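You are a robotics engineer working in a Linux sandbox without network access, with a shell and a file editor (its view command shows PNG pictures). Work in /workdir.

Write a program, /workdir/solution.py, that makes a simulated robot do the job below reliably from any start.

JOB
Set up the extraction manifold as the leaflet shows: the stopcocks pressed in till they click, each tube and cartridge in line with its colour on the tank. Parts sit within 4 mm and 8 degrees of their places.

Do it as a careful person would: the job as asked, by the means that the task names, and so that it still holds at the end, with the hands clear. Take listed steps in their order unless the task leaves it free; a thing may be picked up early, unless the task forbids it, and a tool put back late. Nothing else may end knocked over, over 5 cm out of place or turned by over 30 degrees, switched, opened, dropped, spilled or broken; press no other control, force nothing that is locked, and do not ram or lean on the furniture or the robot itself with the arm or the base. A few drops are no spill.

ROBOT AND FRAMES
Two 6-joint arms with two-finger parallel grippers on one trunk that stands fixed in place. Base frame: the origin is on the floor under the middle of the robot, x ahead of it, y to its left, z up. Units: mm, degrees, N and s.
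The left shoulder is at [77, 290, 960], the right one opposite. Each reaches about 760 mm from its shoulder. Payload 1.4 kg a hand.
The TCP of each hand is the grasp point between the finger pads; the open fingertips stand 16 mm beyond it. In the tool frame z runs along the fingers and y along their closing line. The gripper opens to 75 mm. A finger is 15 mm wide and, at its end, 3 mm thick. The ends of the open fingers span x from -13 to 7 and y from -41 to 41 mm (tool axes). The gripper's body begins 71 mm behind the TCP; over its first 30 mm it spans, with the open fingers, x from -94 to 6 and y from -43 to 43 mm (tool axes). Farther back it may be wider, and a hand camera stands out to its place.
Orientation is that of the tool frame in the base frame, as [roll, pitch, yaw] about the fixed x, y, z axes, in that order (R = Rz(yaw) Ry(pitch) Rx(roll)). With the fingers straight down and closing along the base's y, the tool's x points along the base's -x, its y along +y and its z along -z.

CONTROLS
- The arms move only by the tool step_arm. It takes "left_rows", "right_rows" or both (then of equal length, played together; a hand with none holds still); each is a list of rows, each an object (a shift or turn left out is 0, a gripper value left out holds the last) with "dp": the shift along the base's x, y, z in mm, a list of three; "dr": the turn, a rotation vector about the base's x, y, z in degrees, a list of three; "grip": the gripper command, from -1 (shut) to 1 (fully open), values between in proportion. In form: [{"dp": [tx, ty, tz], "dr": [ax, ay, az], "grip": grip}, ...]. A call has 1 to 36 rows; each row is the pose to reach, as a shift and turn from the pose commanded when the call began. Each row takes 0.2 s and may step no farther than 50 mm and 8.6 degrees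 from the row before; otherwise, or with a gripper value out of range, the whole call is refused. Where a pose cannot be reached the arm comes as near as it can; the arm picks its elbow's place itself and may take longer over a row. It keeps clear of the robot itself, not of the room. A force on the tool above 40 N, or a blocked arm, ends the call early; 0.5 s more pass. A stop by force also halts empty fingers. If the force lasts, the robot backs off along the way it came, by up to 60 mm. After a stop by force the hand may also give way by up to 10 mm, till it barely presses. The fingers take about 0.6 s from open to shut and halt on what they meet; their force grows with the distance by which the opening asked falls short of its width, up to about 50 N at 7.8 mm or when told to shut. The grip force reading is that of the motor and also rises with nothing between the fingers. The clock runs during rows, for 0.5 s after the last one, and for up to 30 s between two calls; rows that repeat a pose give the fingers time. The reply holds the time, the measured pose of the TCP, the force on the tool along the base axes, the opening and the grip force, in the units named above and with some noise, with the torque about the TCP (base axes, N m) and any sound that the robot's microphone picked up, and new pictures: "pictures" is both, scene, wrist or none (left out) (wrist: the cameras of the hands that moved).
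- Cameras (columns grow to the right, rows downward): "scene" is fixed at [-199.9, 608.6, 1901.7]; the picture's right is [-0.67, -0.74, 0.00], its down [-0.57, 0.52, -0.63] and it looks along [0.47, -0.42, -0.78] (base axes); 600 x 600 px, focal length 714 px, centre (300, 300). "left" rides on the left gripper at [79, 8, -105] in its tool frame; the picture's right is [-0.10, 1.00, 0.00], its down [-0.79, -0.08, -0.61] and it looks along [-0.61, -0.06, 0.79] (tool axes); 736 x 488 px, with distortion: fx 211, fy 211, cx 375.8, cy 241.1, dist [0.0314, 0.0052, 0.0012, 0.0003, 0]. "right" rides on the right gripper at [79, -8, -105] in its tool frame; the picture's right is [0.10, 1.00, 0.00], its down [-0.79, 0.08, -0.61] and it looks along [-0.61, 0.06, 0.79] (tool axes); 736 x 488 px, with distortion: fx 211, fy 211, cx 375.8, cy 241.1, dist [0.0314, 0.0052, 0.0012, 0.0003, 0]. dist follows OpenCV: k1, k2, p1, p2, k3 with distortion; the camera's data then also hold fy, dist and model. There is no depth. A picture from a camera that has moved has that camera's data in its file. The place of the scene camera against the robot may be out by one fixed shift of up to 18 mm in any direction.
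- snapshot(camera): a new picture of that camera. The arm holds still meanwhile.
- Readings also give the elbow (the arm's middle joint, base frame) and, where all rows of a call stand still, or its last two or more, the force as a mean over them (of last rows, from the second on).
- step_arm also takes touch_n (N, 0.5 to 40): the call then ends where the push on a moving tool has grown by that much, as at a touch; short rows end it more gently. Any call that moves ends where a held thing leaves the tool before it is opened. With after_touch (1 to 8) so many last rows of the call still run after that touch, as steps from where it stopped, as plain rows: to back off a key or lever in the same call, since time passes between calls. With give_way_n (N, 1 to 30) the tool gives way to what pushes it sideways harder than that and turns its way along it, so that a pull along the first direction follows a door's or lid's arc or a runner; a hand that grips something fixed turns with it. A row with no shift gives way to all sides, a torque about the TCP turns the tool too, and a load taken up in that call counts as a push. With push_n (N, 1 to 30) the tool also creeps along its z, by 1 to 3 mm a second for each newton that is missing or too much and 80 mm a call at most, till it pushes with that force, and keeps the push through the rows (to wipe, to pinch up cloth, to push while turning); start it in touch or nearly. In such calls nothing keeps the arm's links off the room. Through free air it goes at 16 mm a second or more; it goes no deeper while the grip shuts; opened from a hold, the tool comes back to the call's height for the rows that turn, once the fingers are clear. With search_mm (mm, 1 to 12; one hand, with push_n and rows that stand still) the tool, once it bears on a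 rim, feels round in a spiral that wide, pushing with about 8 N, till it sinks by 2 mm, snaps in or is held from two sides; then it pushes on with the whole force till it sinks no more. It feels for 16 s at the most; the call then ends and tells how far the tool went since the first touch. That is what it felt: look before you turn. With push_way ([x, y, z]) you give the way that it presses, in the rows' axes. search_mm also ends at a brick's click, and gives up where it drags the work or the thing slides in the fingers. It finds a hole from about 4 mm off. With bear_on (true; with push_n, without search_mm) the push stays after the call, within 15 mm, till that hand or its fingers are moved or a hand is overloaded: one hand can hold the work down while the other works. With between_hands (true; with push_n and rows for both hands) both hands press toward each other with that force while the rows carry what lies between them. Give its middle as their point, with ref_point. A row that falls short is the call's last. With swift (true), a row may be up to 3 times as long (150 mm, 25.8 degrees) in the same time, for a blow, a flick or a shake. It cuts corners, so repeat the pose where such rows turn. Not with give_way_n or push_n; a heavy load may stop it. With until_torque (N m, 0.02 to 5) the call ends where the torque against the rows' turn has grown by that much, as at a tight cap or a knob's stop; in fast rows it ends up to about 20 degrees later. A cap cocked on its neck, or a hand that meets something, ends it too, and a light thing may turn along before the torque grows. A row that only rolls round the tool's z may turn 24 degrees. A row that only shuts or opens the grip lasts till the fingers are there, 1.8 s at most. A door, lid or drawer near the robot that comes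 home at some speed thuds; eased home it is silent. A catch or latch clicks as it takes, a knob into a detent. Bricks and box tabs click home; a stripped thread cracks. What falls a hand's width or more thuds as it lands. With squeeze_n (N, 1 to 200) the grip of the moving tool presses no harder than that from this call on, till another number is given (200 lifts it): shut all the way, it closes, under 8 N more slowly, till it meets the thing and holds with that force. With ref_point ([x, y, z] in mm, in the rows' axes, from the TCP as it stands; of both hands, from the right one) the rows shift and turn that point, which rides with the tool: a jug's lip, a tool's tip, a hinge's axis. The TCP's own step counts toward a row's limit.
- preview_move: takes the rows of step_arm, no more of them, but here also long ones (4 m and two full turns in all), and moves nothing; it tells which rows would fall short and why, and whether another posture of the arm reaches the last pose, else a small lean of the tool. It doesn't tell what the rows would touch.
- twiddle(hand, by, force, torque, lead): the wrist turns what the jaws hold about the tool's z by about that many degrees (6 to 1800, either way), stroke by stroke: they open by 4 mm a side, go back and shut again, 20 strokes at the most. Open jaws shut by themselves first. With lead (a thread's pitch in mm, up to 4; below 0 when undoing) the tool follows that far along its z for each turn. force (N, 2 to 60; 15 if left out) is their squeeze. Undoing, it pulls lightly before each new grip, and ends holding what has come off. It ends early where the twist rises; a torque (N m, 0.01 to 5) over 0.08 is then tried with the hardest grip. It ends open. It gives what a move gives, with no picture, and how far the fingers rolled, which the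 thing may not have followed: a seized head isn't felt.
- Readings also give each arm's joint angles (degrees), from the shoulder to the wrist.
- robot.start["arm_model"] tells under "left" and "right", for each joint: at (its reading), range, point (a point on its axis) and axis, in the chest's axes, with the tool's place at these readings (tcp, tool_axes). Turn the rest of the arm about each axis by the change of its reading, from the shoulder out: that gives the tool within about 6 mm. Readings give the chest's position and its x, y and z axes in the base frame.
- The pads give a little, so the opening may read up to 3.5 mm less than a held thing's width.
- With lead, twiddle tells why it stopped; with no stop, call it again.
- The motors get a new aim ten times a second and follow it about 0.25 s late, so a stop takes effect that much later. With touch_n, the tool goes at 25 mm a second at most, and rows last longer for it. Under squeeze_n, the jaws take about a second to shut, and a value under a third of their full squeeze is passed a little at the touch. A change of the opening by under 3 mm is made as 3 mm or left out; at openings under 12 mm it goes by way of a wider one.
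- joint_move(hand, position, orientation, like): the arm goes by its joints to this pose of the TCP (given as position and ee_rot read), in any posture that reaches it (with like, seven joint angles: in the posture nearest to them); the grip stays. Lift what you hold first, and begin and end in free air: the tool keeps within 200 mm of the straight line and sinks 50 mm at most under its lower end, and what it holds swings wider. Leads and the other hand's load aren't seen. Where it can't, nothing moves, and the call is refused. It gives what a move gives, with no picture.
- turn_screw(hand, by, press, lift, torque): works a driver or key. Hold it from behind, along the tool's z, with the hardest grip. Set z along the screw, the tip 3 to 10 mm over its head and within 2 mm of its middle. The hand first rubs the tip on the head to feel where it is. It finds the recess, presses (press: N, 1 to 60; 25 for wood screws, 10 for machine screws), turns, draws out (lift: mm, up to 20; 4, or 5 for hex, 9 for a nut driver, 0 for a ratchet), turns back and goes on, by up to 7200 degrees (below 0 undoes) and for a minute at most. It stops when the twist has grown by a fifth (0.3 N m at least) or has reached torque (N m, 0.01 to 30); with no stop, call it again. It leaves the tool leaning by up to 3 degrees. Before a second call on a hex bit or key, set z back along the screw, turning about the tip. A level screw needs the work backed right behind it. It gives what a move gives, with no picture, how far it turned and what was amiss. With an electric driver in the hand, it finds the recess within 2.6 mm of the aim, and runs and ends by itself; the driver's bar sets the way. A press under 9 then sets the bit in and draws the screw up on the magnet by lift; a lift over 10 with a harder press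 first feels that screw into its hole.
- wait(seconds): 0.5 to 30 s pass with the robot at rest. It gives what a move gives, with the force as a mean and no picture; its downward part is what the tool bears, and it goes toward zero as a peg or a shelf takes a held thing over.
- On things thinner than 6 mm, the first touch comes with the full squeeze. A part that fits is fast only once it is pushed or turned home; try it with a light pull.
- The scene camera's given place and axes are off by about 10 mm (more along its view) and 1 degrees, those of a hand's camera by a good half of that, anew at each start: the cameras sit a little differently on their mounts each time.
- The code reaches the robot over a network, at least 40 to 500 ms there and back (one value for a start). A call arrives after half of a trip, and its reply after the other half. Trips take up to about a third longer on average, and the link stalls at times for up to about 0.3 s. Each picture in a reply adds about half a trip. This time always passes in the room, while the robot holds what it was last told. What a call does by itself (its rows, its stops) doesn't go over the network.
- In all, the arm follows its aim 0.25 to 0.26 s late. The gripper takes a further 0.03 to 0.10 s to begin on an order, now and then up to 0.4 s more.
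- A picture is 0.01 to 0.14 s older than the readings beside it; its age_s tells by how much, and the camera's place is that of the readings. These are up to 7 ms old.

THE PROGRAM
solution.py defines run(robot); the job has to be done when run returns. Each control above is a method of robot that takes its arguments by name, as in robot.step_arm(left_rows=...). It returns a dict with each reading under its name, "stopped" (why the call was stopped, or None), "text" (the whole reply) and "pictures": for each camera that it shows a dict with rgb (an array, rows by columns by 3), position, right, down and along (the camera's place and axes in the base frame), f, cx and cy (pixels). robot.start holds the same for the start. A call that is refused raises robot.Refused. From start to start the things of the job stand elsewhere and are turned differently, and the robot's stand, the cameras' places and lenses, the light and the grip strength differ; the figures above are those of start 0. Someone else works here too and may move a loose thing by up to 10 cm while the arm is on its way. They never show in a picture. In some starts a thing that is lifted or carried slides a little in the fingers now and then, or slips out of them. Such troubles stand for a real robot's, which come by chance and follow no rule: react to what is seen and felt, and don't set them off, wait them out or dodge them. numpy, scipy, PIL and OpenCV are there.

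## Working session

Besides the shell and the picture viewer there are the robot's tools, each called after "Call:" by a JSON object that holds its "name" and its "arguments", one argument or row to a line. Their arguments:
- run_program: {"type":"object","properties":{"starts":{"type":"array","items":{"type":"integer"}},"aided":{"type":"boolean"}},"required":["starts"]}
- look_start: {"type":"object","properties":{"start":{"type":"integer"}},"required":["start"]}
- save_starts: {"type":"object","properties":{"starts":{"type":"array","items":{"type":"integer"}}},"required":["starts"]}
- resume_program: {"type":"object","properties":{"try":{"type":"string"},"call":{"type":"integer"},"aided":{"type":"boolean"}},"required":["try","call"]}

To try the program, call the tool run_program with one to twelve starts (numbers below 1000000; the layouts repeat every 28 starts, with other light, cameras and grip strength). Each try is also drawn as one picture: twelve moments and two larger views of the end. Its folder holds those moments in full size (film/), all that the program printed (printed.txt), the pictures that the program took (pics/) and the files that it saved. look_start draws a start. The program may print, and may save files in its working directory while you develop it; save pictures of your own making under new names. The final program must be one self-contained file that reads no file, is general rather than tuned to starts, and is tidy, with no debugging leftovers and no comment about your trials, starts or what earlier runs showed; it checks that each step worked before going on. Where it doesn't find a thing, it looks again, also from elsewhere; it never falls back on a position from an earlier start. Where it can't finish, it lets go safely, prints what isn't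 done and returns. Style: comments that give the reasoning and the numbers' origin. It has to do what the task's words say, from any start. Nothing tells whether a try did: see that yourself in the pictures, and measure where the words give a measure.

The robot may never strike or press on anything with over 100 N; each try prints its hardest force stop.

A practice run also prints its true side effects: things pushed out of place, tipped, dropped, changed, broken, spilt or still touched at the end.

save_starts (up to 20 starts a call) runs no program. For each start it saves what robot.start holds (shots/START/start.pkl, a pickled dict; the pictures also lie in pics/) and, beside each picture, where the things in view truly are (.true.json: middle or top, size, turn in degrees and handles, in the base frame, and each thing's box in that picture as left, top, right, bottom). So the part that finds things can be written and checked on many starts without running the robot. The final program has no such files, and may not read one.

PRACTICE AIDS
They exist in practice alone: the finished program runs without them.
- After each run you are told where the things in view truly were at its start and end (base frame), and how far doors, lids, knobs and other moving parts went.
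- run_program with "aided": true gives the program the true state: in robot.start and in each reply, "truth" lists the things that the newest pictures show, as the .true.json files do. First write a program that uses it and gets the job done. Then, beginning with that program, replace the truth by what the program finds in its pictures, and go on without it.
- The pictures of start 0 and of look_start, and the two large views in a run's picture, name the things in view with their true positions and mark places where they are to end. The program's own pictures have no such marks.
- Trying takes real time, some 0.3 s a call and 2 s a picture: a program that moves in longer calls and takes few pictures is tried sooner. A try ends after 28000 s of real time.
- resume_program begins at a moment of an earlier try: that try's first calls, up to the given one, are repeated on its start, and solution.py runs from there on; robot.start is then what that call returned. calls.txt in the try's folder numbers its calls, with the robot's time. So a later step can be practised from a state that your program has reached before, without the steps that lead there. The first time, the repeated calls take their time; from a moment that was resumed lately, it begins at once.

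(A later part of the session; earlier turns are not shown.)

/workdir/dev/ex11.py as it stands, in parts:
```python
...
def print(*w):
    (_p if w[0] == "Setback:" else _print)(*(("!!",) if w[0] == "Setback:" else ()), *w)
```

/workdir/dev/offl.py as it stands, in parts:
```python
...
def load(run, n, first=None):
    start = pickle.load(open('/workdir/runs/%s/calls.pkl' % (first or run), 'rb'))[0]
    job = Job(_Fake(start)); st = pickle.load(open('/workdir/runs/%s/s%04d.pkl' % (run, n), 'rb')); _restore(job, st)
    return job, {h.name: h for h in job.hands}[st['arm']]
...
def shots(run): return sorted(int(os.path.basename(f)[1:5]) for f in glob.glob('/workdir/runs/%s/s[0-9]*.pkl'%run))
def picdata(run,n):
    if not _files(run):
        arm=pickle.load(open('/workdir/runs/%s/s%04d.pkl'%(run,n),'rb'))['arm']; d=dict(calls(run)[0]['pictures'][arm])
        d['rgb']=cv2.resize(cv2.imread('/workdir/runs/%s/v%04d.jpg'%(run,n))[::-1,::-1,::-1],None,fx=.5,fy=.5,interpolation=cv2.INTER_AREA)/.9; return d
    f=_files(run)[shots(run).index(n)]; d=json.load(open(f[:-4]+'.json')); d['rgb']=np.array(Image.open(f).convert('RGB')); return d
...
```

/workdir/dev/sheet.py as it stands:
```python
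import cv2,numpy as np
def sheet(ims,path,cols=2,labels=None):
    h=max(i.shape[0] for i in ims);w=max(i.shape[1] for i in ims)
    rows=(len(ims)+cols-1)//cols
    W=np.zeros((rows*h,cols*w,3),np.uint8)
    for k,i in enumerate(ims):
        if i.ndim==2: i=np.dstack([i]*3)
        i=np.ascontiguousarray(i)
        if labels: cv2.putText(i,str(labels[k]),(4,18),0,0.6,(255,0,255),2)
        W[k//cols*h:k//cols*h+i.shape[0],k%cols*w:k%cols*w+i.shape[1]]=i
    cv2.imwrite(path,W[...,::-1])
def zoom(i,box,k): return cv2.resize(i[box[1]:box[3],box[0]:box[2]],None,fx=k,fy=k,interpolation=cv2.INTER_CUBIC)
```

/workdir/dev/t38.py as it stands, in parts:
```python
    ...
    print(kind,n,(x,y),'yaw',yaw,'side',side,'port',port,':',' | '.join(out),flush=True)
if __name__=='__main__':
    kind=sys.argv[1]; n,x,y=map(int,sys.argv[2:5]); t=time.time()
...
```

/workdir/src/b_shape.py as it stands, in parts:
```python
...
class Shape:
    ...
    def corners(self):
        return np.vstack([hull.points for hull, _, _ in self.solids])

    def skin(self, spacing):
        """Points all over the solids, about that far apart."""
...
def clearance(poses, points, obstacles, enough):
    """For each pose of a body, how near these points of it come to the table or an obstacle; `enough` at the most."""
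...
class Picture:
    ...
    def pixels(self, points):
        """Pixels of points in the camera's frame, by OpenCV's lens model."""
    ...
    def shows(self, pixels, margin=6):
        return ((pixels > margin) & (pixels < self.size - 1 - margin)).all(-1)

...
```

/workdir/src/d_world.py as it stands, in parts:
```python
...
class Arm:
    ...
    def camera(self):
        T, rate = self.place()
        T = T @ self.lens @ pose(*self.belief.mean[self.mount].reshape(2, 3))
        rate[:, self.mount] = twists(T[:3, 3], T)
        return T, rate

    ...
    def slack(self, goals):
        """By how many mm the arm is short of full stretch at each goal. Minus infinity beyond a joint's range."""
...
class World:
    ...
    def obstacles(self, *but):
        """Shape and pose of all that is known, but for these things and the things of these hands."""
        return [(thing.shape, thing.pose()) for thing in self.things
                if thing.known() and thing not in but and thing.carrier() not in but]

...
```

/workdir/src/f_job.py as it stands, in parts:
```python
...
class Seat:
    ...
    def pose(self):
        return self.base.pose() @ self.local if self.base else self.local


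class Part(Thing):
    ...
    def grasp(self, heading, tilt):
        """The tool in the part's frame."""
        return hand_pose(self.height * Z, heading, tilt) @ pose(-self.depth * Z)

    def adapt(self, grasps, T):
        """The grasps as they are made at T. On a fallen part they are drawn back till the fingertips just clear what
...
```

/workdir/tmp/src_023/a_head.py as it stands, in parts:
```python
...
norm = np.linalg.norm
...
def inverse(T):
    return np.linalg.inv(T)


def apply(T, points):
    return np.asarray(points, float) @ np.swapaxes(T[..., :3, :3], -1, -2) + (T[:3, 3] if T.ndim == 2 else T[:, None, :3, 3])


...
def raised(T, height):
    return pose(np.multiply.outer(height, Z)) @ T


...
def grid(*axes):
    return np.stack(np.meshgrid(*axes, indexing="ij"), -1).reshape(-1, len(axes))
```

```bash
cd /workdir/runs; for s in 0 1 2 3; do echo == $s; grep '\* dropped\|!!\|\* plan\|\* search.*\(stopc\|tube \|cartridge [TF]\).*True' 024_start$s/log.txt | grep -v "plan rack\|plan lid\|board" | sed 's/ fall.*//; s/Setback: the//' | cut -c1-110; done
```

```text
== 0
74 * plan tube 14 left (30, 45) seat
91 * dropped tube 14 [546.9 170.1 888.1]
92 !!  tube has slipped out of the fingers
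103 * search l tube True [535.6 202.2 743.7] 103.5
105 * plan tube 14 left (0, 45) ('lay', array([390. , -49.8, 748. ]), 89)
137 !!  tube had to be laid elsewhere first
141 * search r tube True [389.5 -51.2 747. ] -90.8
143 * plan tube 14 right (80, 85) seat
182 !! RECOVERED tube
217 * plan stopcock 16 right (100, 35) seat
229 * dropped stopcock 16 [ 396.  -208.5  858.9]
230 !!  stopcock has slipped out of the fingers
239 * search r stopcock True [ 320.1 -217.4  774.6] -88.0
241 * plan stopcock 16 right (-50, 135) ('lay', array([390. , -15.2, 746.2]), 89)
275 !!  stopcock had to be laid elsewhere first
278 * search r stopcock True [386.6  -8.7 745.4] 173.5
280 * plan stopcock 16 right (-20, 85) ('turned', 70)
316 !!  stopcock is not where it should be
319 * search r stopcock True [560.1 -34.1 875.7] -9.0
321 * plan stopcock 16 right (70, 40) seat
372 !! RECOVERED stopcock
372 * plan cartridge 22 right (110, 40) seat
387 * dropped cartridge 22 [ 461.3 -201.5  879.9]
388 !!  cartridge has slipped out of the fingers
395 * plan cartridge 22 right (110, 40) seat
430 !! RECOVERED cartridge
== 1
65 * plan tube 10 left (100, 35) seat
79 * dropped tube 10 [536.8 231.7 887.6]
80 !!  tube has slipped out of the fingers
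90 * search l tube True [566.6 334.  749.1] -114.0
94 !!  tube lies out of reach
94 !!  tube lies out of reach
94 !!  tube lies out of reach
94 !!  tube lies out of reach
94 !!  tube lies out of reach
94 !!  tube lies out of reach
94 !!  tube lies out of reach
94 !!  tube lies out of reach
94 !!  tube lies out of reach
94 !! FAILED tube the tube lies out of reach
108 !!  lid has slipped out of the fingers
152 * plan stopcock 15 left (50, 30) seat
169 * dropped stopcock 15 [482.1  26.1 901.7]
170 !!  stopcock has slipped out of the fingers
185 * search r stopcock True [327.9  49.  744.4] -154.7
189 !!  stopcock is not found
192 * search l stopcock True [328.   48.7 743.4] -151.2
194 * plan stopcock 15 right (-20, 80) ('turned', 100)
230 !!  stopcock sits 0.9 mm and 113.5 degrees off
230 * plan stopcock 15 left (-60, 60) ('turned', 59)
234 !!  stopcock is not where it should be
236 * search l stopcock True [539.3 134.2 876. ] 20.3
238 * plan stopcock 15 left (-60, 60) ('turned', 59)
240 !!  stopcock is not where it should be
242 * search l stopcock True [539.1 134.4 876.1] 24.3
244 * plan stopcock 15 left (-60, 60) ('turned', 59)
246 !!  stopcock is not where it should be
248 * search l stopcock True [539.1 134.5 876.1] 25.0
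250 * plan stopcock 15 left (-60, 60) ('turned', 59)
252 !!  stopcock is not where it should be
254 * search l stopcock True [539.1 134.6 875.8] 22.1
256 * plan stopcock 15 left (-60, 60) ('turned', 59)
258 !!  stopcock is not where it should be
260 * search l stopcock True [539.1 134.5 876.7] 24.4
262 * plan stopcock 15 left (-60, 60) ('turned', 59)
264 !!  stopcock is not where it should be
266 * search l stopcock True [539.  134.7 876.3] 28.2
268 * plan stopcock 15 left (-60, 60) ('turned', 59)
270 !!  stopcock is not where it should be
270 !! FAILED stopcock the stopcock is not where it should be
271 * plan stopcock 16 left (50, 40) seat
319 !!  left hand is blocked
328 !!  stopcock is not where it should be
337 * search l stopcock True [539.4 136.8 875.5] 111.1
340 !!  stopcock is not found
349 * search l stopcock True [539.5 137.  875.2] 112.4
352 !!  stopcock is not found
357 * search l stopcock True [539.7 137.2 877. ] 129.0
361 * plan cartridge 23 right (-90, 65) seat
376 * dropped cartridge 23 [ 440.5 -245.2  923.1]
377 !!  cartridge has slipped out of the fingers
382 * plan cartridge 23 right (-80, 65) seat
518 !!  cartridge is not where it should be
530 !!  cartridge is not found
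535 * plan cartridge 23 right (0, 135) ('lay', array([390. , -25.8, 749.8]), 89)
542 !!  cartridge is not where it should be
548 * plan cartridge 23 right (0, 135) ('lay', array([390. , -25.8, 749.8]), 89)
555 !!  cartridge is not where it should be
561 * plan cartridge 23 right (0, 135) ('lay', array([390. , -25.8, 749.8]), 89)
568 !!  cartridge is not where it should be
574 * plan cartridge 23 right (0, 135) ('lay', array([390. , -25.8, 749.8]), 89)
581 !!  cartridge is not where it should be
587 * plan cartridge 23 right (0, 135) ('lay', array([390. , -25.8, 749.8]), 89)
594 !!  cartridge is not where it should be
600 * plan cartridge 23 right (0, 135) ('lay', array([390. , -25.8, 749.8]), 89)
606 !!  cartridge is not where it should be
612 * plan cartridge 23 right (0, 135) ('lay', array([390. , -25.8, 749.8]), 89)
618 !!  cartridge is not where it should be
618 !! FAILED cartridge the cartridge is not where it should be
== 2
76 * plan tube 12 left (90, 40) seat
92 * dropped tube 12 [561.5 285.3 885.6]
93 !!  tube has slipped out of the fingers
113 !!  tube is not found
130 !!  tube is not found
148 !!  tube is not found
166 !!  tube is not found
183 !!  tube is not found
201 !!  tube is not found
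219 !!  tube is not found
237 !!  tube is not found
254 !!  tube is not found
254 !! FAILED tube the tube is not found
293 * plan stopcock 16 right (120, 45) seat
308 * dropped stopcock 16 [481.5 -72.1 905.4]
309 !!  stopcock has slipped out of the fingers
318 * search r stopcock True [409.2  -5.7 746.1] -99.4
324 * plan stopcock 16 left (-20, 75) ('lay', array([390. , -15.2, 746.2]), 89)
351 !!  stopcock had to be laid elsewhere first
354 * search r stopcock True [391.  -15.6 745.5] -175.9
356 * plan stopcock 16 right (-20, 90) ('turned', 89)
== 3
75 * plan tube 14 left (90, 40) seat
91 * dropped tube 14 [536.2 163.8 887.1]
92 !!  tube has slipped out of the fingers
101 * search l tube True [533.  179.7 745.4] 146.6
103 !!  tube lies out of reach
103 !!  tube lies out of reach
103 !!  tube lies out of reach
103 !!  tube lies out of reach
103 !!  tube lies out of reach
103 !!  tube lies out of reach
103 !!  tube lies out of reach
103 !!  tube lies out of reach
103 !!  tube lies out of reach
103 !! FAILED tube the tube lies out of reach
139 * plan stopcock 16 right (120, 40) seat
153 * dropped stopcock 16 [493.4 -66.4 908. ]
154 !!  stopcock has slipped out of the fingers
168 * search r stopcock True [412.7 -48.3 743.8] -147.5
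171 * search l stopcock True [412.5 -48.6 743.2] -154.1
173 * plan stopcock 16 right (-20, 75) ('turned', 80)
351 !!  stopcock does not go in
351 * plan stopcock 16 right (-20, 75) ('turned', 80)
656 !!  stopcock does not go in
656 * plan stopcock 16 right (-20, 75) ('turned', 80)
663 !!  stopcock is not where it should be
666 * search r stopcock True [414.  -50.  744.4] -163.8
668 * plan stopcock 16 right (-20, 75) ('turned', 80)
718 !!  stopcock sits 1.0 mm and 78.4 degrees off
718 * plan stopcock 16 right (90, 50) seat
772 !! RECOVERED stopcock
772 * plan cartridge 25 right (130, 45) seat
787 * dropped cartridge 25 [529.8 -61.3 924.1]
788 !!  cartridge has slipped out of the fingers
800 * plan cartridge 25 right (130, 85) seat
852 !! RECOVERED cartridge
```

```bash
cd /workdir/runs; grep -B4 "lid has slipped" 024_start1/log.txt | cut -c1-250; grep -A14 "lid has slipped" 024_start1/log.txt | grep '\* '| cut -c1-150;  for s in 4 5 6 7; do echo == $s; grep '\* dropped\|!!\|\* plan\|\* search.*\(stopc\|tube \|cartridge [TF]\).*True' 024_start$s/log.txt | grep -v "plan rack\|plan lid\|board" | sed 's/ fall.*//; s/Setback: the//' | cut -c1-110 | uniq; done; grep "stopped" 024_start6/log.txt | grep -v "held thing" | cut -c1-300; cat ../dev/offl.py
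```

```text
106     step l 8 [ 0.1 -0.  45.6] [ 0. -0.  0.]  -> [413.0, 336.8, 841.1] F [0.3, 0.6, -5.0] w 23.2 50.9 
107   look l jump [ 0.1 -0.1 -0.3] tank 0.99 tube B 1.00 rack 0.79 tube 1.00
107   follow lid [(353, 313)] [ 0.1 -0.1 -0.3  0.1  0.1  0.1]
108     step l 4 [-0.1 -0.1 96.9] [ 0. -0. -0.]  -> [418.8, 336.9, 937.7] F [-0.4, -0.5, -1.9] w 0.0 39.3 ('EXTRA', {'stopped': 'stopped in row 4 (left hand): the held thing left the tool; the commanded pose is now the measured one'})
108 !! Setback: the lid has slipped out of the fingers
111 * search l lid True [410.2 337.1 746.5] -83.5
113 * search l lid True [410.3 338.2 747.1] -83.2
113 * plan lid 8 left (70, 35) seat fall 0 room [8. 8.] slack [264.2  44.1]
== 4
63 * plan tube 14 left (0, 60) seat
78 * dropped tube 14 [571.1 110.2 889.7]
79 !!  tube has slipped out of the fingers
88 * search l tube True [616.9 161.8 744.4] -11.7
91 * search r tube True [617.3 162.2 744.2] -11.4
91 !!  tube is not found
94 * search l tube True [617.1 161.6 744.6] -10.3
96 !!  tube lies out of reach
96 !! FAILED tube the tube lies out of reach
99 !!  lid is not where it should be
145 * plan stopcock 15 right (100, 30) seat
158 * dropped stopcock 15 [ 481.9 -160.4  905.4]
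159 !!  stopcock has slipped out of the fingers
168 * search r stopcock True [ 442.8 -182.   750.9] 34.5
172 !!  stopcock lies out of reach
172 !! FAILED stopcock the stopcock lies out of reach
173 * plan stopcock 16 right (100, 30) seat
218 * plan cartridge 22 right (110, 35) seat
232 * dropped cartridge 22 [ 529.2 -107.2  925.8]
233 !!  cartridge has slipped out of the fingers
244 !!  cartridge lies out of reach
244 !! FAILED cartridge the cartridge lies out of reach
== 5
65 * plan tube 12 left (50, 25) seat
82 * dropped tube 12 [534.7 293.2 887.2]
83 !!  tube has slipped out of the fingers
94 * search l tube True [472.7 309.4 811.2] 120.3
96 !!  tube lies out of reach
96 !! FAILED tube the tube lies out of reach
136 * plan stopcock 17 right (110, 40) seat
149 * dropped stopcock 17 [480.7   7.9 915.6]
150 !!  stopcock has slipped out of the fingers
164 * search r stopcock True [337.4   1.  745.4] 93.3
166 * plan stopcock 17 left (-20, 90) ('turned', 20)
201 !!  stopcock sits 0.1 mm and 23.2 degrees off
201 * plan stopcock 17 left (40, 30) seat
246 !! RECOVERED stopcock
246 * plan cartridge 24 right (120, 45) seat
259 * dropped cartridge 24 [489.7 -19.3 925.5]
260 !!  cartridge has slipped out of the fingers
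274 !!  cartridge is not found
288 !!  cartridge is not found
302 * plan cartridge 24 left (50, 90) seat
336 !!  cartridge is not where it should be
351 !!  cartridge is not found
365 !!  cartridge is not found
379 !!  cartridge is not found
393 !!  cartridge is not found
407 !!  cartridge is not found
421 !!  cartridge is not found
421 !! FAILED cartridge the cartridge is not found
== 6
65 * plan tube 14 left (70, 40) seat
80 * dropped tube 14 [550.5  84.4 890.7]
81 !!  tube has slipped out of the fingers
91 * search l tube True [526.6 138.  968.4] 92.4
94 * search r tube True [526.3 137.7 968.8] 92.4
94 !!  tube is not found
98 * search l tube True [525.8 138.6 970.6] 92.5
101 * plan tube 14 left (-10, 105) ('lay', array([390. , -49.8, 748. ]), 89)
113 !!  left hand has met something on its way
115 !!  tank is not where it should be
118 !!  tank is not found
144 !!  tube had to be laid elsewhere first
147 * search r tube True [391.6 -53.8 747.2] -91.0
149 * plan tube 14 right (170, 80) seat
196 !!  tube is not where it should be
211 !!  tube is not found
225 !!  tube is not found
239 !!  tube is not found
239 !! FAILED tube the tube is not found
280 * plan stopcock 17 right (100, 40) seat
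294 * dropped stopcock 17 [ 387.1 -251.9  905. ]
295 !!  stopcock has slipped out of the fingers
298 * search r stopcock True [ 386.7 -252.2  751.9] -91.1
300 * plan stopcock 17 right (100, 40) seat
347 !! RECOVERED stopcock
347 * plan cartridge 25 right (110, 45) seat
361 * dropped cartridge 25 [530.  -13.7 923. ]
362 !!  cartridge has slipped out of the fingers
374 !!  cartridge lies out of reach
374 !! FAILED cartridge the cartridge lies out of reach
== 7
69 * plan tube 13 left (100, 30) seat
85 * dropped tube 13 [550.  144.2 888.5]
86 !!  tube has slipped out of the fingers
95 * search l tube True [578.3 184.7 744.1] -22.9
97 !!  tube lies out of reach
97 !! FAILED tube the tube lies out of reach
140 * plan stopcock 15 left (50, 35) seat
159 * dropped stopcock 15 [455.7 -54.  901.9]
160 !!  stopcock has slipped out of the fingers
173 * search r stopcock True [362.1 -49.9 744.3] 57.9
178 * search l stopcock True [362.3 -51.  744. ] 57.8
180 !!  stopcock lies out of reach
180 !! FAILED stopcock the stopcock lies out of reach
181 * plan stopcock 16 left (40, 40) seat
225 * plan cartridge 23 right (130, 65) seat
240 * dropped cartridge 23 [538.9  94.9 925.1]
241 !!  cartridge has slipped out of the fingers
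254 !!  cartridge lies out of reach
254 !! FAILED cartridge the cartridge lies out of reach
113     step l 4 [-50.1 -20.8 -81.8] [-9.9 17.   2.4]  -> [454.2, 56.5, 874.7] F [-0.1, 0.8, 1.1] w 15.2 51.0 ('EXTRA', {'stopped': 'stopped in row 2 (left hand): the force on the tool passed its limit at 58 N (the readings are from after the stop); the commanded pose is now the measured one'})
"""Offline helpers: from offl import *"""
import sys, os, glob, json, pickle, time
_src = "".join(open(f).read() for f in sorted(glob.glob('/workdir/src/*.py'))) + open('/workdir/dev/resume.py').read()
exec(compile(_src, 'all', 'exec'))
np.set_printoptions(precision=2, suppress=True, linewidth=200)
class _Fake:
    def __init__(s, start): s.start = start
def load(run, n, first=None):
    start = pickle.load(open('/workdir/runs/%s/calls.pkl' % (first or run), 'rb'))[0]
    job = Job(_Fake(start)); st = pickle.load(open('/workdir/runs/%s/s%04d.pkl' % (run, n), 'rb')); _restore(job, st)
    return job, {h.name: h for h in job.hands}[st['arm']]
def ht(T): return int(round(heading_of(T[:3, 2]))), int(round(np.degrees(np.arccos(-T[2, 2]))))
from PIL import Image
import functools
@functools.lru_cache(None)
def _files(run):
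    f=[f for f in glob.glob('/workdir/runs/%s/pics/*.png'%run) if not os.path.basename(f).startswith('000_')]
    f.sort(key=lambda f:int(os.path.basename(f).split('_')[0])); return f
@functools.lru_cache(None)
def shots(run): return sorted(int(os.path.basename(f)[1:5]) for f in glob.glob('/workdir/runs/%s/s[0-9]*.pkl'%run))
def picdata(run,n):
    if not _files(run):
        arm=pickle.load(open('/workdir/runs/%s/s%04d.pkl'%(run,n),'rb'))['arm']; d=dict(calls(run)[0]['pictures'][arm])
        d['rgb']=cv2.resize(cv2.imread('/workdir/runs/%s/v%04d.jpg'%(run,n))[::-1,::-1,::-1],None,fx=.5,fy=.5,interpolation=cv2.INTER_AREA)/.9; return d
    f=_files(run)[shots(run).index(n)]; d=json.load(open(f[:-4]+'.json')); d['rgb']=np.array(Image.open(f).convert('RGB')); return d
_calls={}
def calls(run):
    if run not in _calls: _calls[run]=pickle.load(open('/workdir/runs/%s/calls.pkl'%run,'rb'))
    return _calls[run]
def feed(job,run,n):
    """sets both hands' readings from call n (1-based) of the run, without fading twice"""
    rep=calls(run)[1][n-1][2]
    for h in job.hands: h.read(rep); h.fingers.shape=finger_shape(h.width)
def overlay(job,arm,pic,k=2):
    W=job.world; im=cv2.resize((pic.rgb * 0.9).clip(0, 255).astype(np.uint8),None,fx=k,fy=k,interpolation=cv2.INTER_CUBIC)
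    for p in W.outlines(arm.camera()[0],pic,[t for t in W.things if t.known()])[2]:
        cv2.circle(im,tuple(int(round(a)) for a in (p+.5)*k-.5),1,(255,0,255),-1)
    return im[::-1,::-1].copy()
def names(sh): 
    by={}
    for t,v in sh.items(): by.setdefault(t.name[:5]+('B' if 'board' in t.name else ''),[]).append(v)
    return ' '.join('%s %.2f'%(n,np.median(v)) for n,v in by.items())
```

```bash
cd /workdir/dev; export OMP_NUM_THREADS=1 OPENBLAS_NUM_THREADS=1; cat > t39.py <<'E'
"""fallen parts of 024: shows the last picture before giving up"""
from offl import *
CASES=[(1,94,10),(3,103,14),(4,96,14),(5,96,12),(7,97,13),(4,172,15),(7,180,15),(4,244,22),(6,374,25),(7,254,23),(2,113,12),(6,101,14)]
def case(s,n,k):
    run='024_start%d'%s; m=max(x for x in shots(run) if x<=n); job,h=load(run,m); return run,m,job,h,job.world.things[k]
if __name__=='__main__':
    tiles=[]
    for s,n,k in CASES:
        run,m,job,h,part=case(s,n,k); T=part.pose()
        if s==2: T=pose((442,345,756))
        print(s,m,part.name,part.found,T[:3,3].round(),T[:3,2].round(2))
        best=None
        for mm in [x for x in shots(run) if n-22<=x<=n]:
            j2,h2=load(run,mm); cam=h2.camera()[0]; pic=Picture(picdata(run,mm)); c=apply(inverse(cam)@T,20*Z); px=pic.pixels(c)
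            if pic.shows(px,50) and c[2]>0 and (best is None or norm(c)<best[0]): best=(norm(c),pic,px,mm)
        _,pic,px,mm=best; x,y=px.astype(int); im=cv2.copyMakeBorder(pic.rgb.astype(np.uint8),100,100,130,130,0)[y:y+200,x:x+260]
        im=cv2.resize(im[::-1,::-1],None,fx=1.5,fy=1.5,interpolation=cv2.INTER_CUBIC).copy(); cv2.putText(im,'%d:%d %s'%(s,mm,part.name),(4,16),0,.55,(255,255,0),2); cv2.circle(im,(195,150),30,(255,0,255),1); tiles.append(im)
    Image.fromarray(np.vstack([np.hstack(tiles[i:i+4]) for i in range(0,12,4)])).save('../tmp/s0.png')
E
python t39.py
```

```text
1 94 tube True [567. 334. 749.] [ 0.92 -0.39 -0.04]
3 103 tube True [533. 180. 745.] [0.52 0.85 0.08]
4 96 tube True [617. 162. 744.] [-0.19 -0.98  0.01]
5 96 tube True [473. 309. 811.] [0.86 0.52 0.04]
7 97 tube True [578. 185. 744.] [0.39 0.92 0.01]
4 172 stopcock True [ 443. -182.  751.] [ 0.56 -0.83  0.  ]
7 180 stopcock True [363. -51. 744.] [ 0.81 -0.58 -0.05]
4 244 cartridge True [ 475. -135.  741.] [0.85 0.18 0.5 ]
6 374 cartridge True [543. -67. 747.] [ 0.92 -0.4   0.  ]
7 254 cartridge True [588. 206. 743.] [0.36 0.93 0.06]
2 112 tube False [442. 345. 756.] [0. 0. 1.]
6 101 tube True [526. 138. 971.] [ 0.13 -0.01 -0.99]
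```

View /workdir/tmp/s0.png

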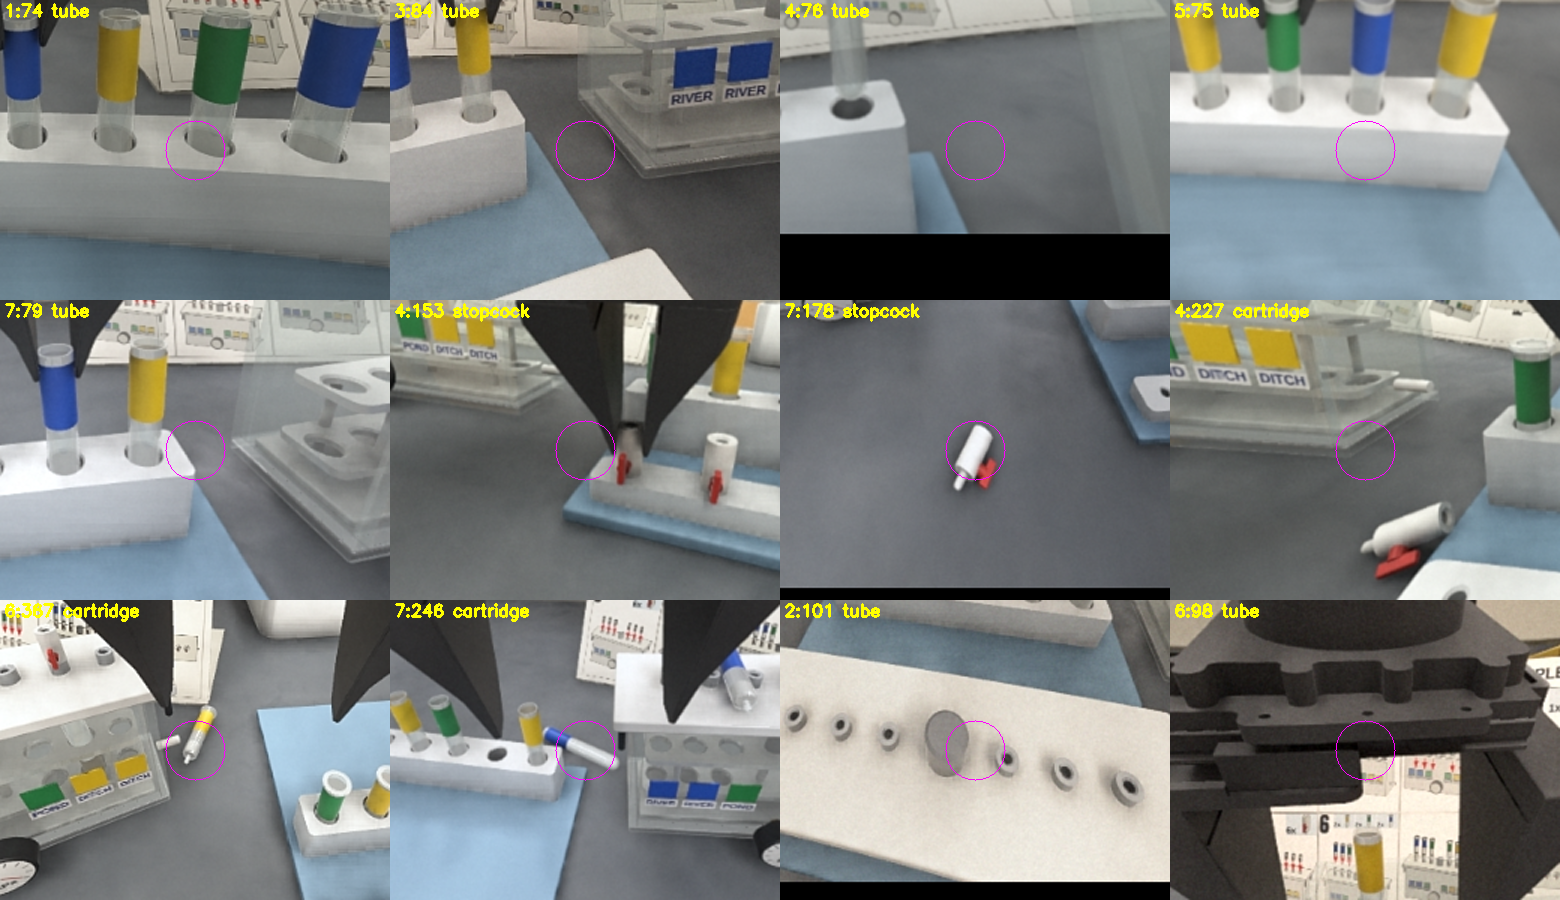

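```bash
cd /workdir/runs; f() { awk -v a=$2 -v b=$3 '$1>=a && $1<=b' 024_start$1/log.txt | grep -v "  step\|  look" | cut -c1-150; }; echo 3; f 3 173 250 | head -40; echo 5; f 5 302 336 | head -20; echo 6; f 6 149 196 | head -22
```

```text
3
173 * plan stopcock 16 right (-20, 75) ('turned', 80) fall 0 room [-1.5  8. ] slack [81.1 24.8]
181   follow stopcock [(22, 15)] [ 0.8 -0.2  0.4 -0.9  0.7  0.2]
181 * pick stopcock 10.5 [ 0.9 -0.4 -1.7 -0.9  0.5 -0.4]
183   follow stopcock [(22, 14)] [-0.2 -0.3  0.2  0.  -0.   0.2]
187 * watch left [ 545.4  191.3 1002.6] (-16, 35)
189   follow stopcock [(22, 9), (0, 0)] [ 0.   0.  -0.1 -1.   0.1 -0.2]
192   JUMP held stopcock [(22, 11), (0, 0)] [ 0.4  0.9  0.2  2.1 -4.5 -0. ]
195   JUMP held stopcock [(22, 4), (0, 0)] [ 6.1  0.5  0.3 -5.2  1.9 -1.8]
198   follow stopcock [(22, 11), (0, 0)] [-0.3 -0.  -0.4 -1.3  1.  -0.2]
201   follow stopcock [(22, 9), (0, 0)] [ 0.1 -0.1  0.   0.3 -0.5 -0.1]
208 * lower stopcock 3.0 [-0.4 -0.4  2.   5.2 -8.7  0.1] [0.8 2.3 0.7]
210   follow stopcock [(22, 8), (0, 0)] [-0.  -0.1  0.   0.1 -0.1  0. ]
213   follow stopcock [(22, 7), (0, 0)] [ 0.   0.1 -0.   0.2 -0.   0.1]
216   follow stopcock [(22, 8), (0, 0)] [ 0.1 -0.2 -0.  -0.1 -0.3 -0. ]
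219   follow stopcock [(22, 7), (0, 0)] [-0.   0.2 -0.3  0.1  0.5 -0.1]
222   follow stopcock [(22, 6), (0, 0)] [ 0.3  0.1 -0.   0.2 -0.  -0.1]
225   follow stopcock [(22, 8), (0, 0)] [ 0.1 -0.2  0.  -0.  -0.1 -0. ]
232 * lower stopcock 3.0 [ 0.1 -0.4  1.3  4.6 -8.   0.1] [ 0.1  1.  -0. ]
234   follow stopcock [(22, 8), (0, 0)] [ 0.1 -0.  -0.1  0.1 -0.2  0. ]
237   follow stopcock [(22, 7), (0, 0)] [-0.1 -0.  -0.1  0.1 -0.4 -0.1]
240   follow stopcock [(22, 7), (0, 0)] [ 0.   0.   0.1  0.2 -0.1 -0. ]
243   follow stopcock [(22, 6), (0, 0)] [-0.2  0.2 -0.2  0.  -0.2 -0.1]
246   follow stopcock [(22, 8), (0, 0)] [ 0.3 -0.1  0.   0.1 -0.   0.1]
249   follow stopcock [(22, 8), (0, 0)] [-0.4 -0.   0.5 -0.5 -0.1  0.5]
5
302 * plan cartridge 24 left (50, 90) seat fall 0 room [4.2 8. ] slack [ 32.1 270. ]
312   follow cartridge [(13, 3)] [ 0.3  0.1  1.  -0.   0.4 -0.1]
312 * pick cartridge 15.4 [-1.6  0.1 -1.2  0.   0.7  0. ]
314   follow cartridge [(13, 3)] [-0.1 -0.1 -0.4 -0.   0.2 -0.1]
317 * watch right [520.4 -49.2 971.3] (1, 35)
319   follow cartridge [(13, 3), (12, 0)] [ 0.1  0.1  0.  -0.  -0.3 -0.1]
322   follow cartridge [(13, 3), (12, 0)] [ 0.5  0.1 -0.2 -0.   0.1 -0.1]
329 * lower cartridge 3.0 [-0.1 -0.1  2.2 -0.   0.   0. ] [-0.2  0.1  0.2]
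331   follow cartridge [(13, 3), (12, 0)] [-0.4 -0.1  0.4  0.   0.3  0. ]
332 * lower cartridge 0.8 [-0.5 -0.1 -0.2  0.3  0.4  0.1] [ 0.1 -0.2  1.4]
334 * release lid [-2.   0.5 -0.7  0.  -0.   0.2] rack [ 1.9 -0.3 -0.7  0.2 -0.9 -0.1] real 2207 cpu 510
336 !! Setback: the cartridge is not where it should be
6
149 * plan tube 14 right (170, 80) seat fall 20 room [-0.8  0.3] slack [23.3 71.1]
161   follow tube [(24, 23)] [-0.9 -0.6 -0.1 -0.   0.4  0.2]
161 * pick tube 14.7 [ 0.7  1.2  0.1  0.2  0.5 -0.2]
163   follow tube [(24, 22)] [-0.2  0.3  0.6  0.  -0.1 -0.1]
167 * watch left [479.5  62.8 923.6] (-45, 35)
169   follow tube [(24, 23), (28, 27)] [ 1.4 -0.3  0.6 -0.  -0.6  0.1]
172   follow tube [(24, 22), (27, 26)] [ 0.2  0.2 -0.3  0.   0.2 -0.1]
175   follow tube [(24, 23), (27, 26)] [ 0.3 -0.   0.1  0.  -0.  -0.1]
178   follow tube [(24, 23), (28, 27)] [-0.4 -0.1  0.   0.   0.  -0. ]
188 * lower tube 23.0 [ 0.3  0.3 22.9 -0.1 -0.2  0.1] [-1.6 -0.7  0.5]
190   follow tube [(24, 18), (27, 26)] [ 0.2 -0.1  0.  -0.  -0.2  0. ]
192 * lower tube 20.8 [-1.1  0.4 20.   0.2 -0.  -0.2] [1.1 0.3 0.9]
194 * release lid  rack [-0.1 -1.4 -0.6  0.1 -0.5 -0.1] real 686 cpu 80
196 !! Setback: the tube is not where it should be
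```

```bash
cd /workdir/dev; export OMP_NUM_THREADS=1 OPENBLAS_NUM_THREADS=1; cat vs.py; python - <<'E'
from offl import *
def tile(s,n):
    im=cv2.imread('/workdir/runs/024_start%d/v%04d.jpg'%(s,n)); im=im[280:680,520:920]; cv2.putText(im,'%d:%d'%(s,n),(4,16),0,.6,(0,255,255),2); return im
rows=[[(3,181),(3,188),(3,194),(3,209)],[(5,307),(5,312),(5,318),(5,330)]]
for r in rows:
    for k,(s,n) in enumerate(r): r[k]=(s,max(x for x in shots('024_start%d'%s) if x<=n))
cv2.imwrite('../tmp/s0.png',np.vstack([np.hstack([tile(*c) for c in r]) for r in rows]))
E
```

```text
import sys,cv2,numpy as np
sys.path.insert(0,'/workdir/dev')
from sheet import sheet
# vs.py run box scale n n n
d=sys.argv[1];b=[int(x) for x in sys.argv[2].split(',')];k=float(sys.argv[3]);ns=sys.argv[4:]
ims=[cv2.resize(cv2.imread('/workdir/runs/%s/v%04d.jpg'%(d,int(n)))[2*b[1]:2*b[3],2*b[0]:2*b[2],::-1],None,fx=k/2,fy=k/2,interpolation=cv2.INTER_AREA if k<2 else cv2.INTER_CUBIC) for n in ns]
sheet(ims,'/workdir/tmp/s0.png',max(1,min(len(ims),int(1600//ims[0].shape[1]))),labels=ns)
```

View /workdir/tmp/s0.png

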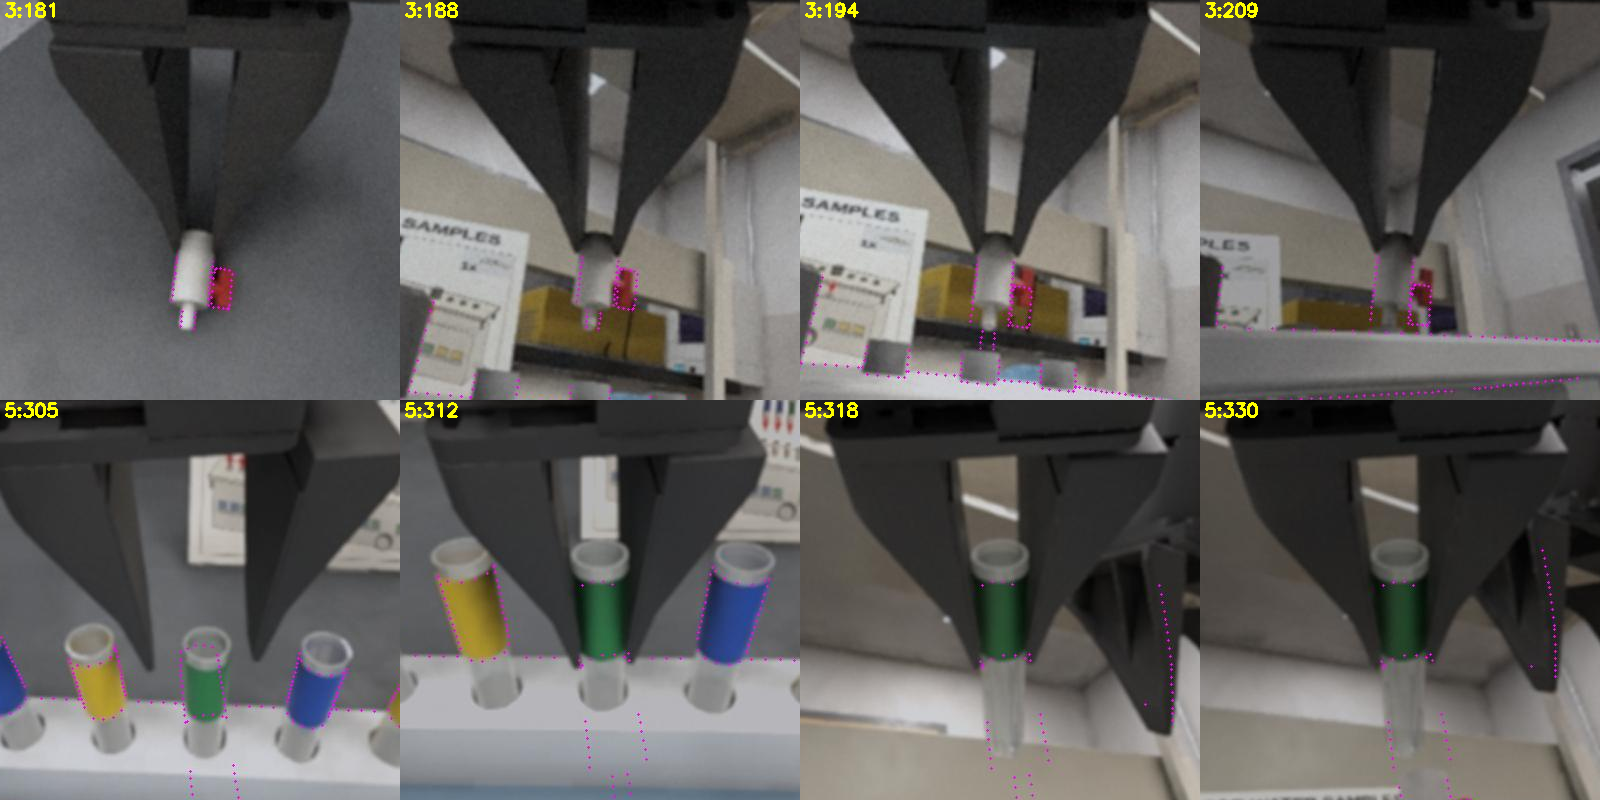

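```bash
cd /workdir; cp -r src tmp/src_024; cd dev; export OMP_NUM_THREADS=1 OPENBLAS_NUM_THREADS=1; cat > t40.py <<'E'
from t39 import *
for s,n,k in CASES[:10]:
    if s==5 or (s,n)==(7,254): continue
    run,m,job,h,part=case(s,n,k); T=part.pose(); ob=job.world.obstacles(part,*job.hands)
    out=[]
    for sw in (0,25,-25,50,-50):
        tilts=np.outer((1,-1),range(30,151,15)).ravel().astype(float); headings=np.arange(-90,270,10.)
        g=part.adapt(part.grasp(*grid(tilts,headings).T[::-1]),T)
        c=apply(T,(part.edge+5)*Z); P=pose(c,sw*Z)@pose(-c)@T@g
        lv=(np.abs(P[:,2,1])<.2)&(P[:,2,2]<.1); P=P[lv]; span=(part.girth+15*abs(np.sin(np.radians(sw))))/np.cos(np.radians(sw))
        room=clearance(raised(P,5),h.skin(span+6),ob,7)
        o=[]
        for hand in job.hands:
            r=(hand.slack(P)>hand.SLACK+4)&(hand.slack(raised(P,45))>hand.SLACK)
            o.append('%d/%.0f'%(r.sum(),room[r].max() if r.any() else -99))
        out.append('%d:%s'%(sw,','.join(o)))
    print(s,n,part.name,T[:3,3].round(),T[:3,2].round(2),'low %.1f'%apply(T,part.shape.corners())[:,2].min(),' '.join(out))
E
python t40.py
```

```text
1 94 tube [567. 334. 749.] [ 0.92 -0.39 -0.04] low 737.5 0:5/-5,0/-99 25:6/0,0/-99 -25:3/-15,0/-99 50:5/-4,0/-99 -50:0/-99,0/-99
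3 103 tube [533. 180. 745.] [0.52 0.85 0.08] low 737.7 0:15/-3,0/-99 25:10/-4,0/-99 -25:8/-1,0/-99 50:15/-10,0/-99 -50:8/-5,0/-99
4 96 tube [617. 162. 744.] [-0.19 -0.98  0.01] low 736.3 0:0/-99,1/-22 25:3/-13,0/-99 -25:0/-99,4/-3 50:5/-3,0/-99 -50:3/-10,4/-9
7 97 tube [578. 185. 744.] [0.39 0.92 0.01] low 735.9 0:8/-0,0/-99 25:0/-99,0/-99 -25:7/2,0/-99 50:6/-4,0/-99 -50:7/1,0/-99
4 172 stopcock [ 443. -182.  751.] [ 0.56 -0.83  0.  ] low 739.5 0:6/-1,34/-1 25:4/-0,17/-0 -25:4/-0,43/-2 50:1/-21,17/1 -50:0/-99,32/-7
7 180 stopcock [363. -51. 744.] [ 0.81 -0.58 -0.05] low 732.9 0:12/-2,33/-2 25:13/-2,17/-2 -25:12/-2,41/-2 50:24/-2,15/-2 -50:13/-2,30/-2
4 244 cartridge [ 475. -135.  741.] [0.85 0.18 0.5 ] low 738.9 0:5/-8,12/-4 25:0/-99,12/-4 -25:11/-4,15/-4 50:0/-99,16/-4 -50:12/-4,20/-3
6 374 cartridge [543. -67. 747.] [ 0.92 -0.4   0.  ] low 737.5 0:4/-5,8/-3 25:2/-20,9/-1 -25:4/-4,9/-3 50:0/-99,9/-3 -50:2/-20,0/-99
```

```bash
cd /workdir/dev; cat t19.py
```

```text
from lay import *
def sim(n,shift=(0,0,0),show=True):
    job,cols=layout(n,shift); out=[]
    for name,parts in (('tube',job.tubes),('cartridge',job.cartridges)):
        for k,i in enumerate(cols[name]): parts[i].votes[0,k//2]=1
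    for k in range(6): job.tank.votes[k,k//2]=1
    job.survey=job.inspect=lambda:None
    def set_in(parts,seat):
        parts=job.candidates(parts,seat)
        if not job.flaw(parts[0]): return
        part,h,g=job.plan(parts,seat); spin=np.eye(4); assert part.goal is seat
        ob=job.world.obstacles(part,*job.hands); P=np.array([part.pose()@spin@g,raised(seat.pose()@g,part.fall)])
        room=clearance(P,h.skin(part.girth+6),ob,7).min(); top=TABLE+TANK_RIM+15
        s=h.slack(np.array([raised(P[0],45),raised(seat.pose()@g,seat.entry+10),raised(P[0],max(0,top-part.pose()[2,3])),raised(seat.pose()@g,max(0,top-seat.pose()[2,3]))]))
        out.append('%s%s%s%d,%d r%.0f s%.0f%s%s'%(part.name[0],(job.world.things.index(part)-9)%6 if part.small else '',h.name[0].upper(),*ht(g),room,s[:2].min(),'/%.0f'%s[2:].min() if s[2:].min()<min(16,s[:2].min()-5) else '',' f%d'%part.fall if part.fall else ''))
        part.put(seat.base,seat.local,[.1]*6); part.clicked=True
    job.set_in=set_in
    try: job.assemble()
    except Setback as e: out.append('FAIL')
    print('%2d'%n,' | '.join(out[i] for i in (0,1,2,6,8,9,10,13,14,15,16) if i<len(out)),out[-1] if len(out)<20 else '',flush=True)
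if __name__=='__main__':
    for n in map(int,sys.argv[1:]): t=time.time(); sim(n)
    print('%.0fs'%(time.time()-t))
```

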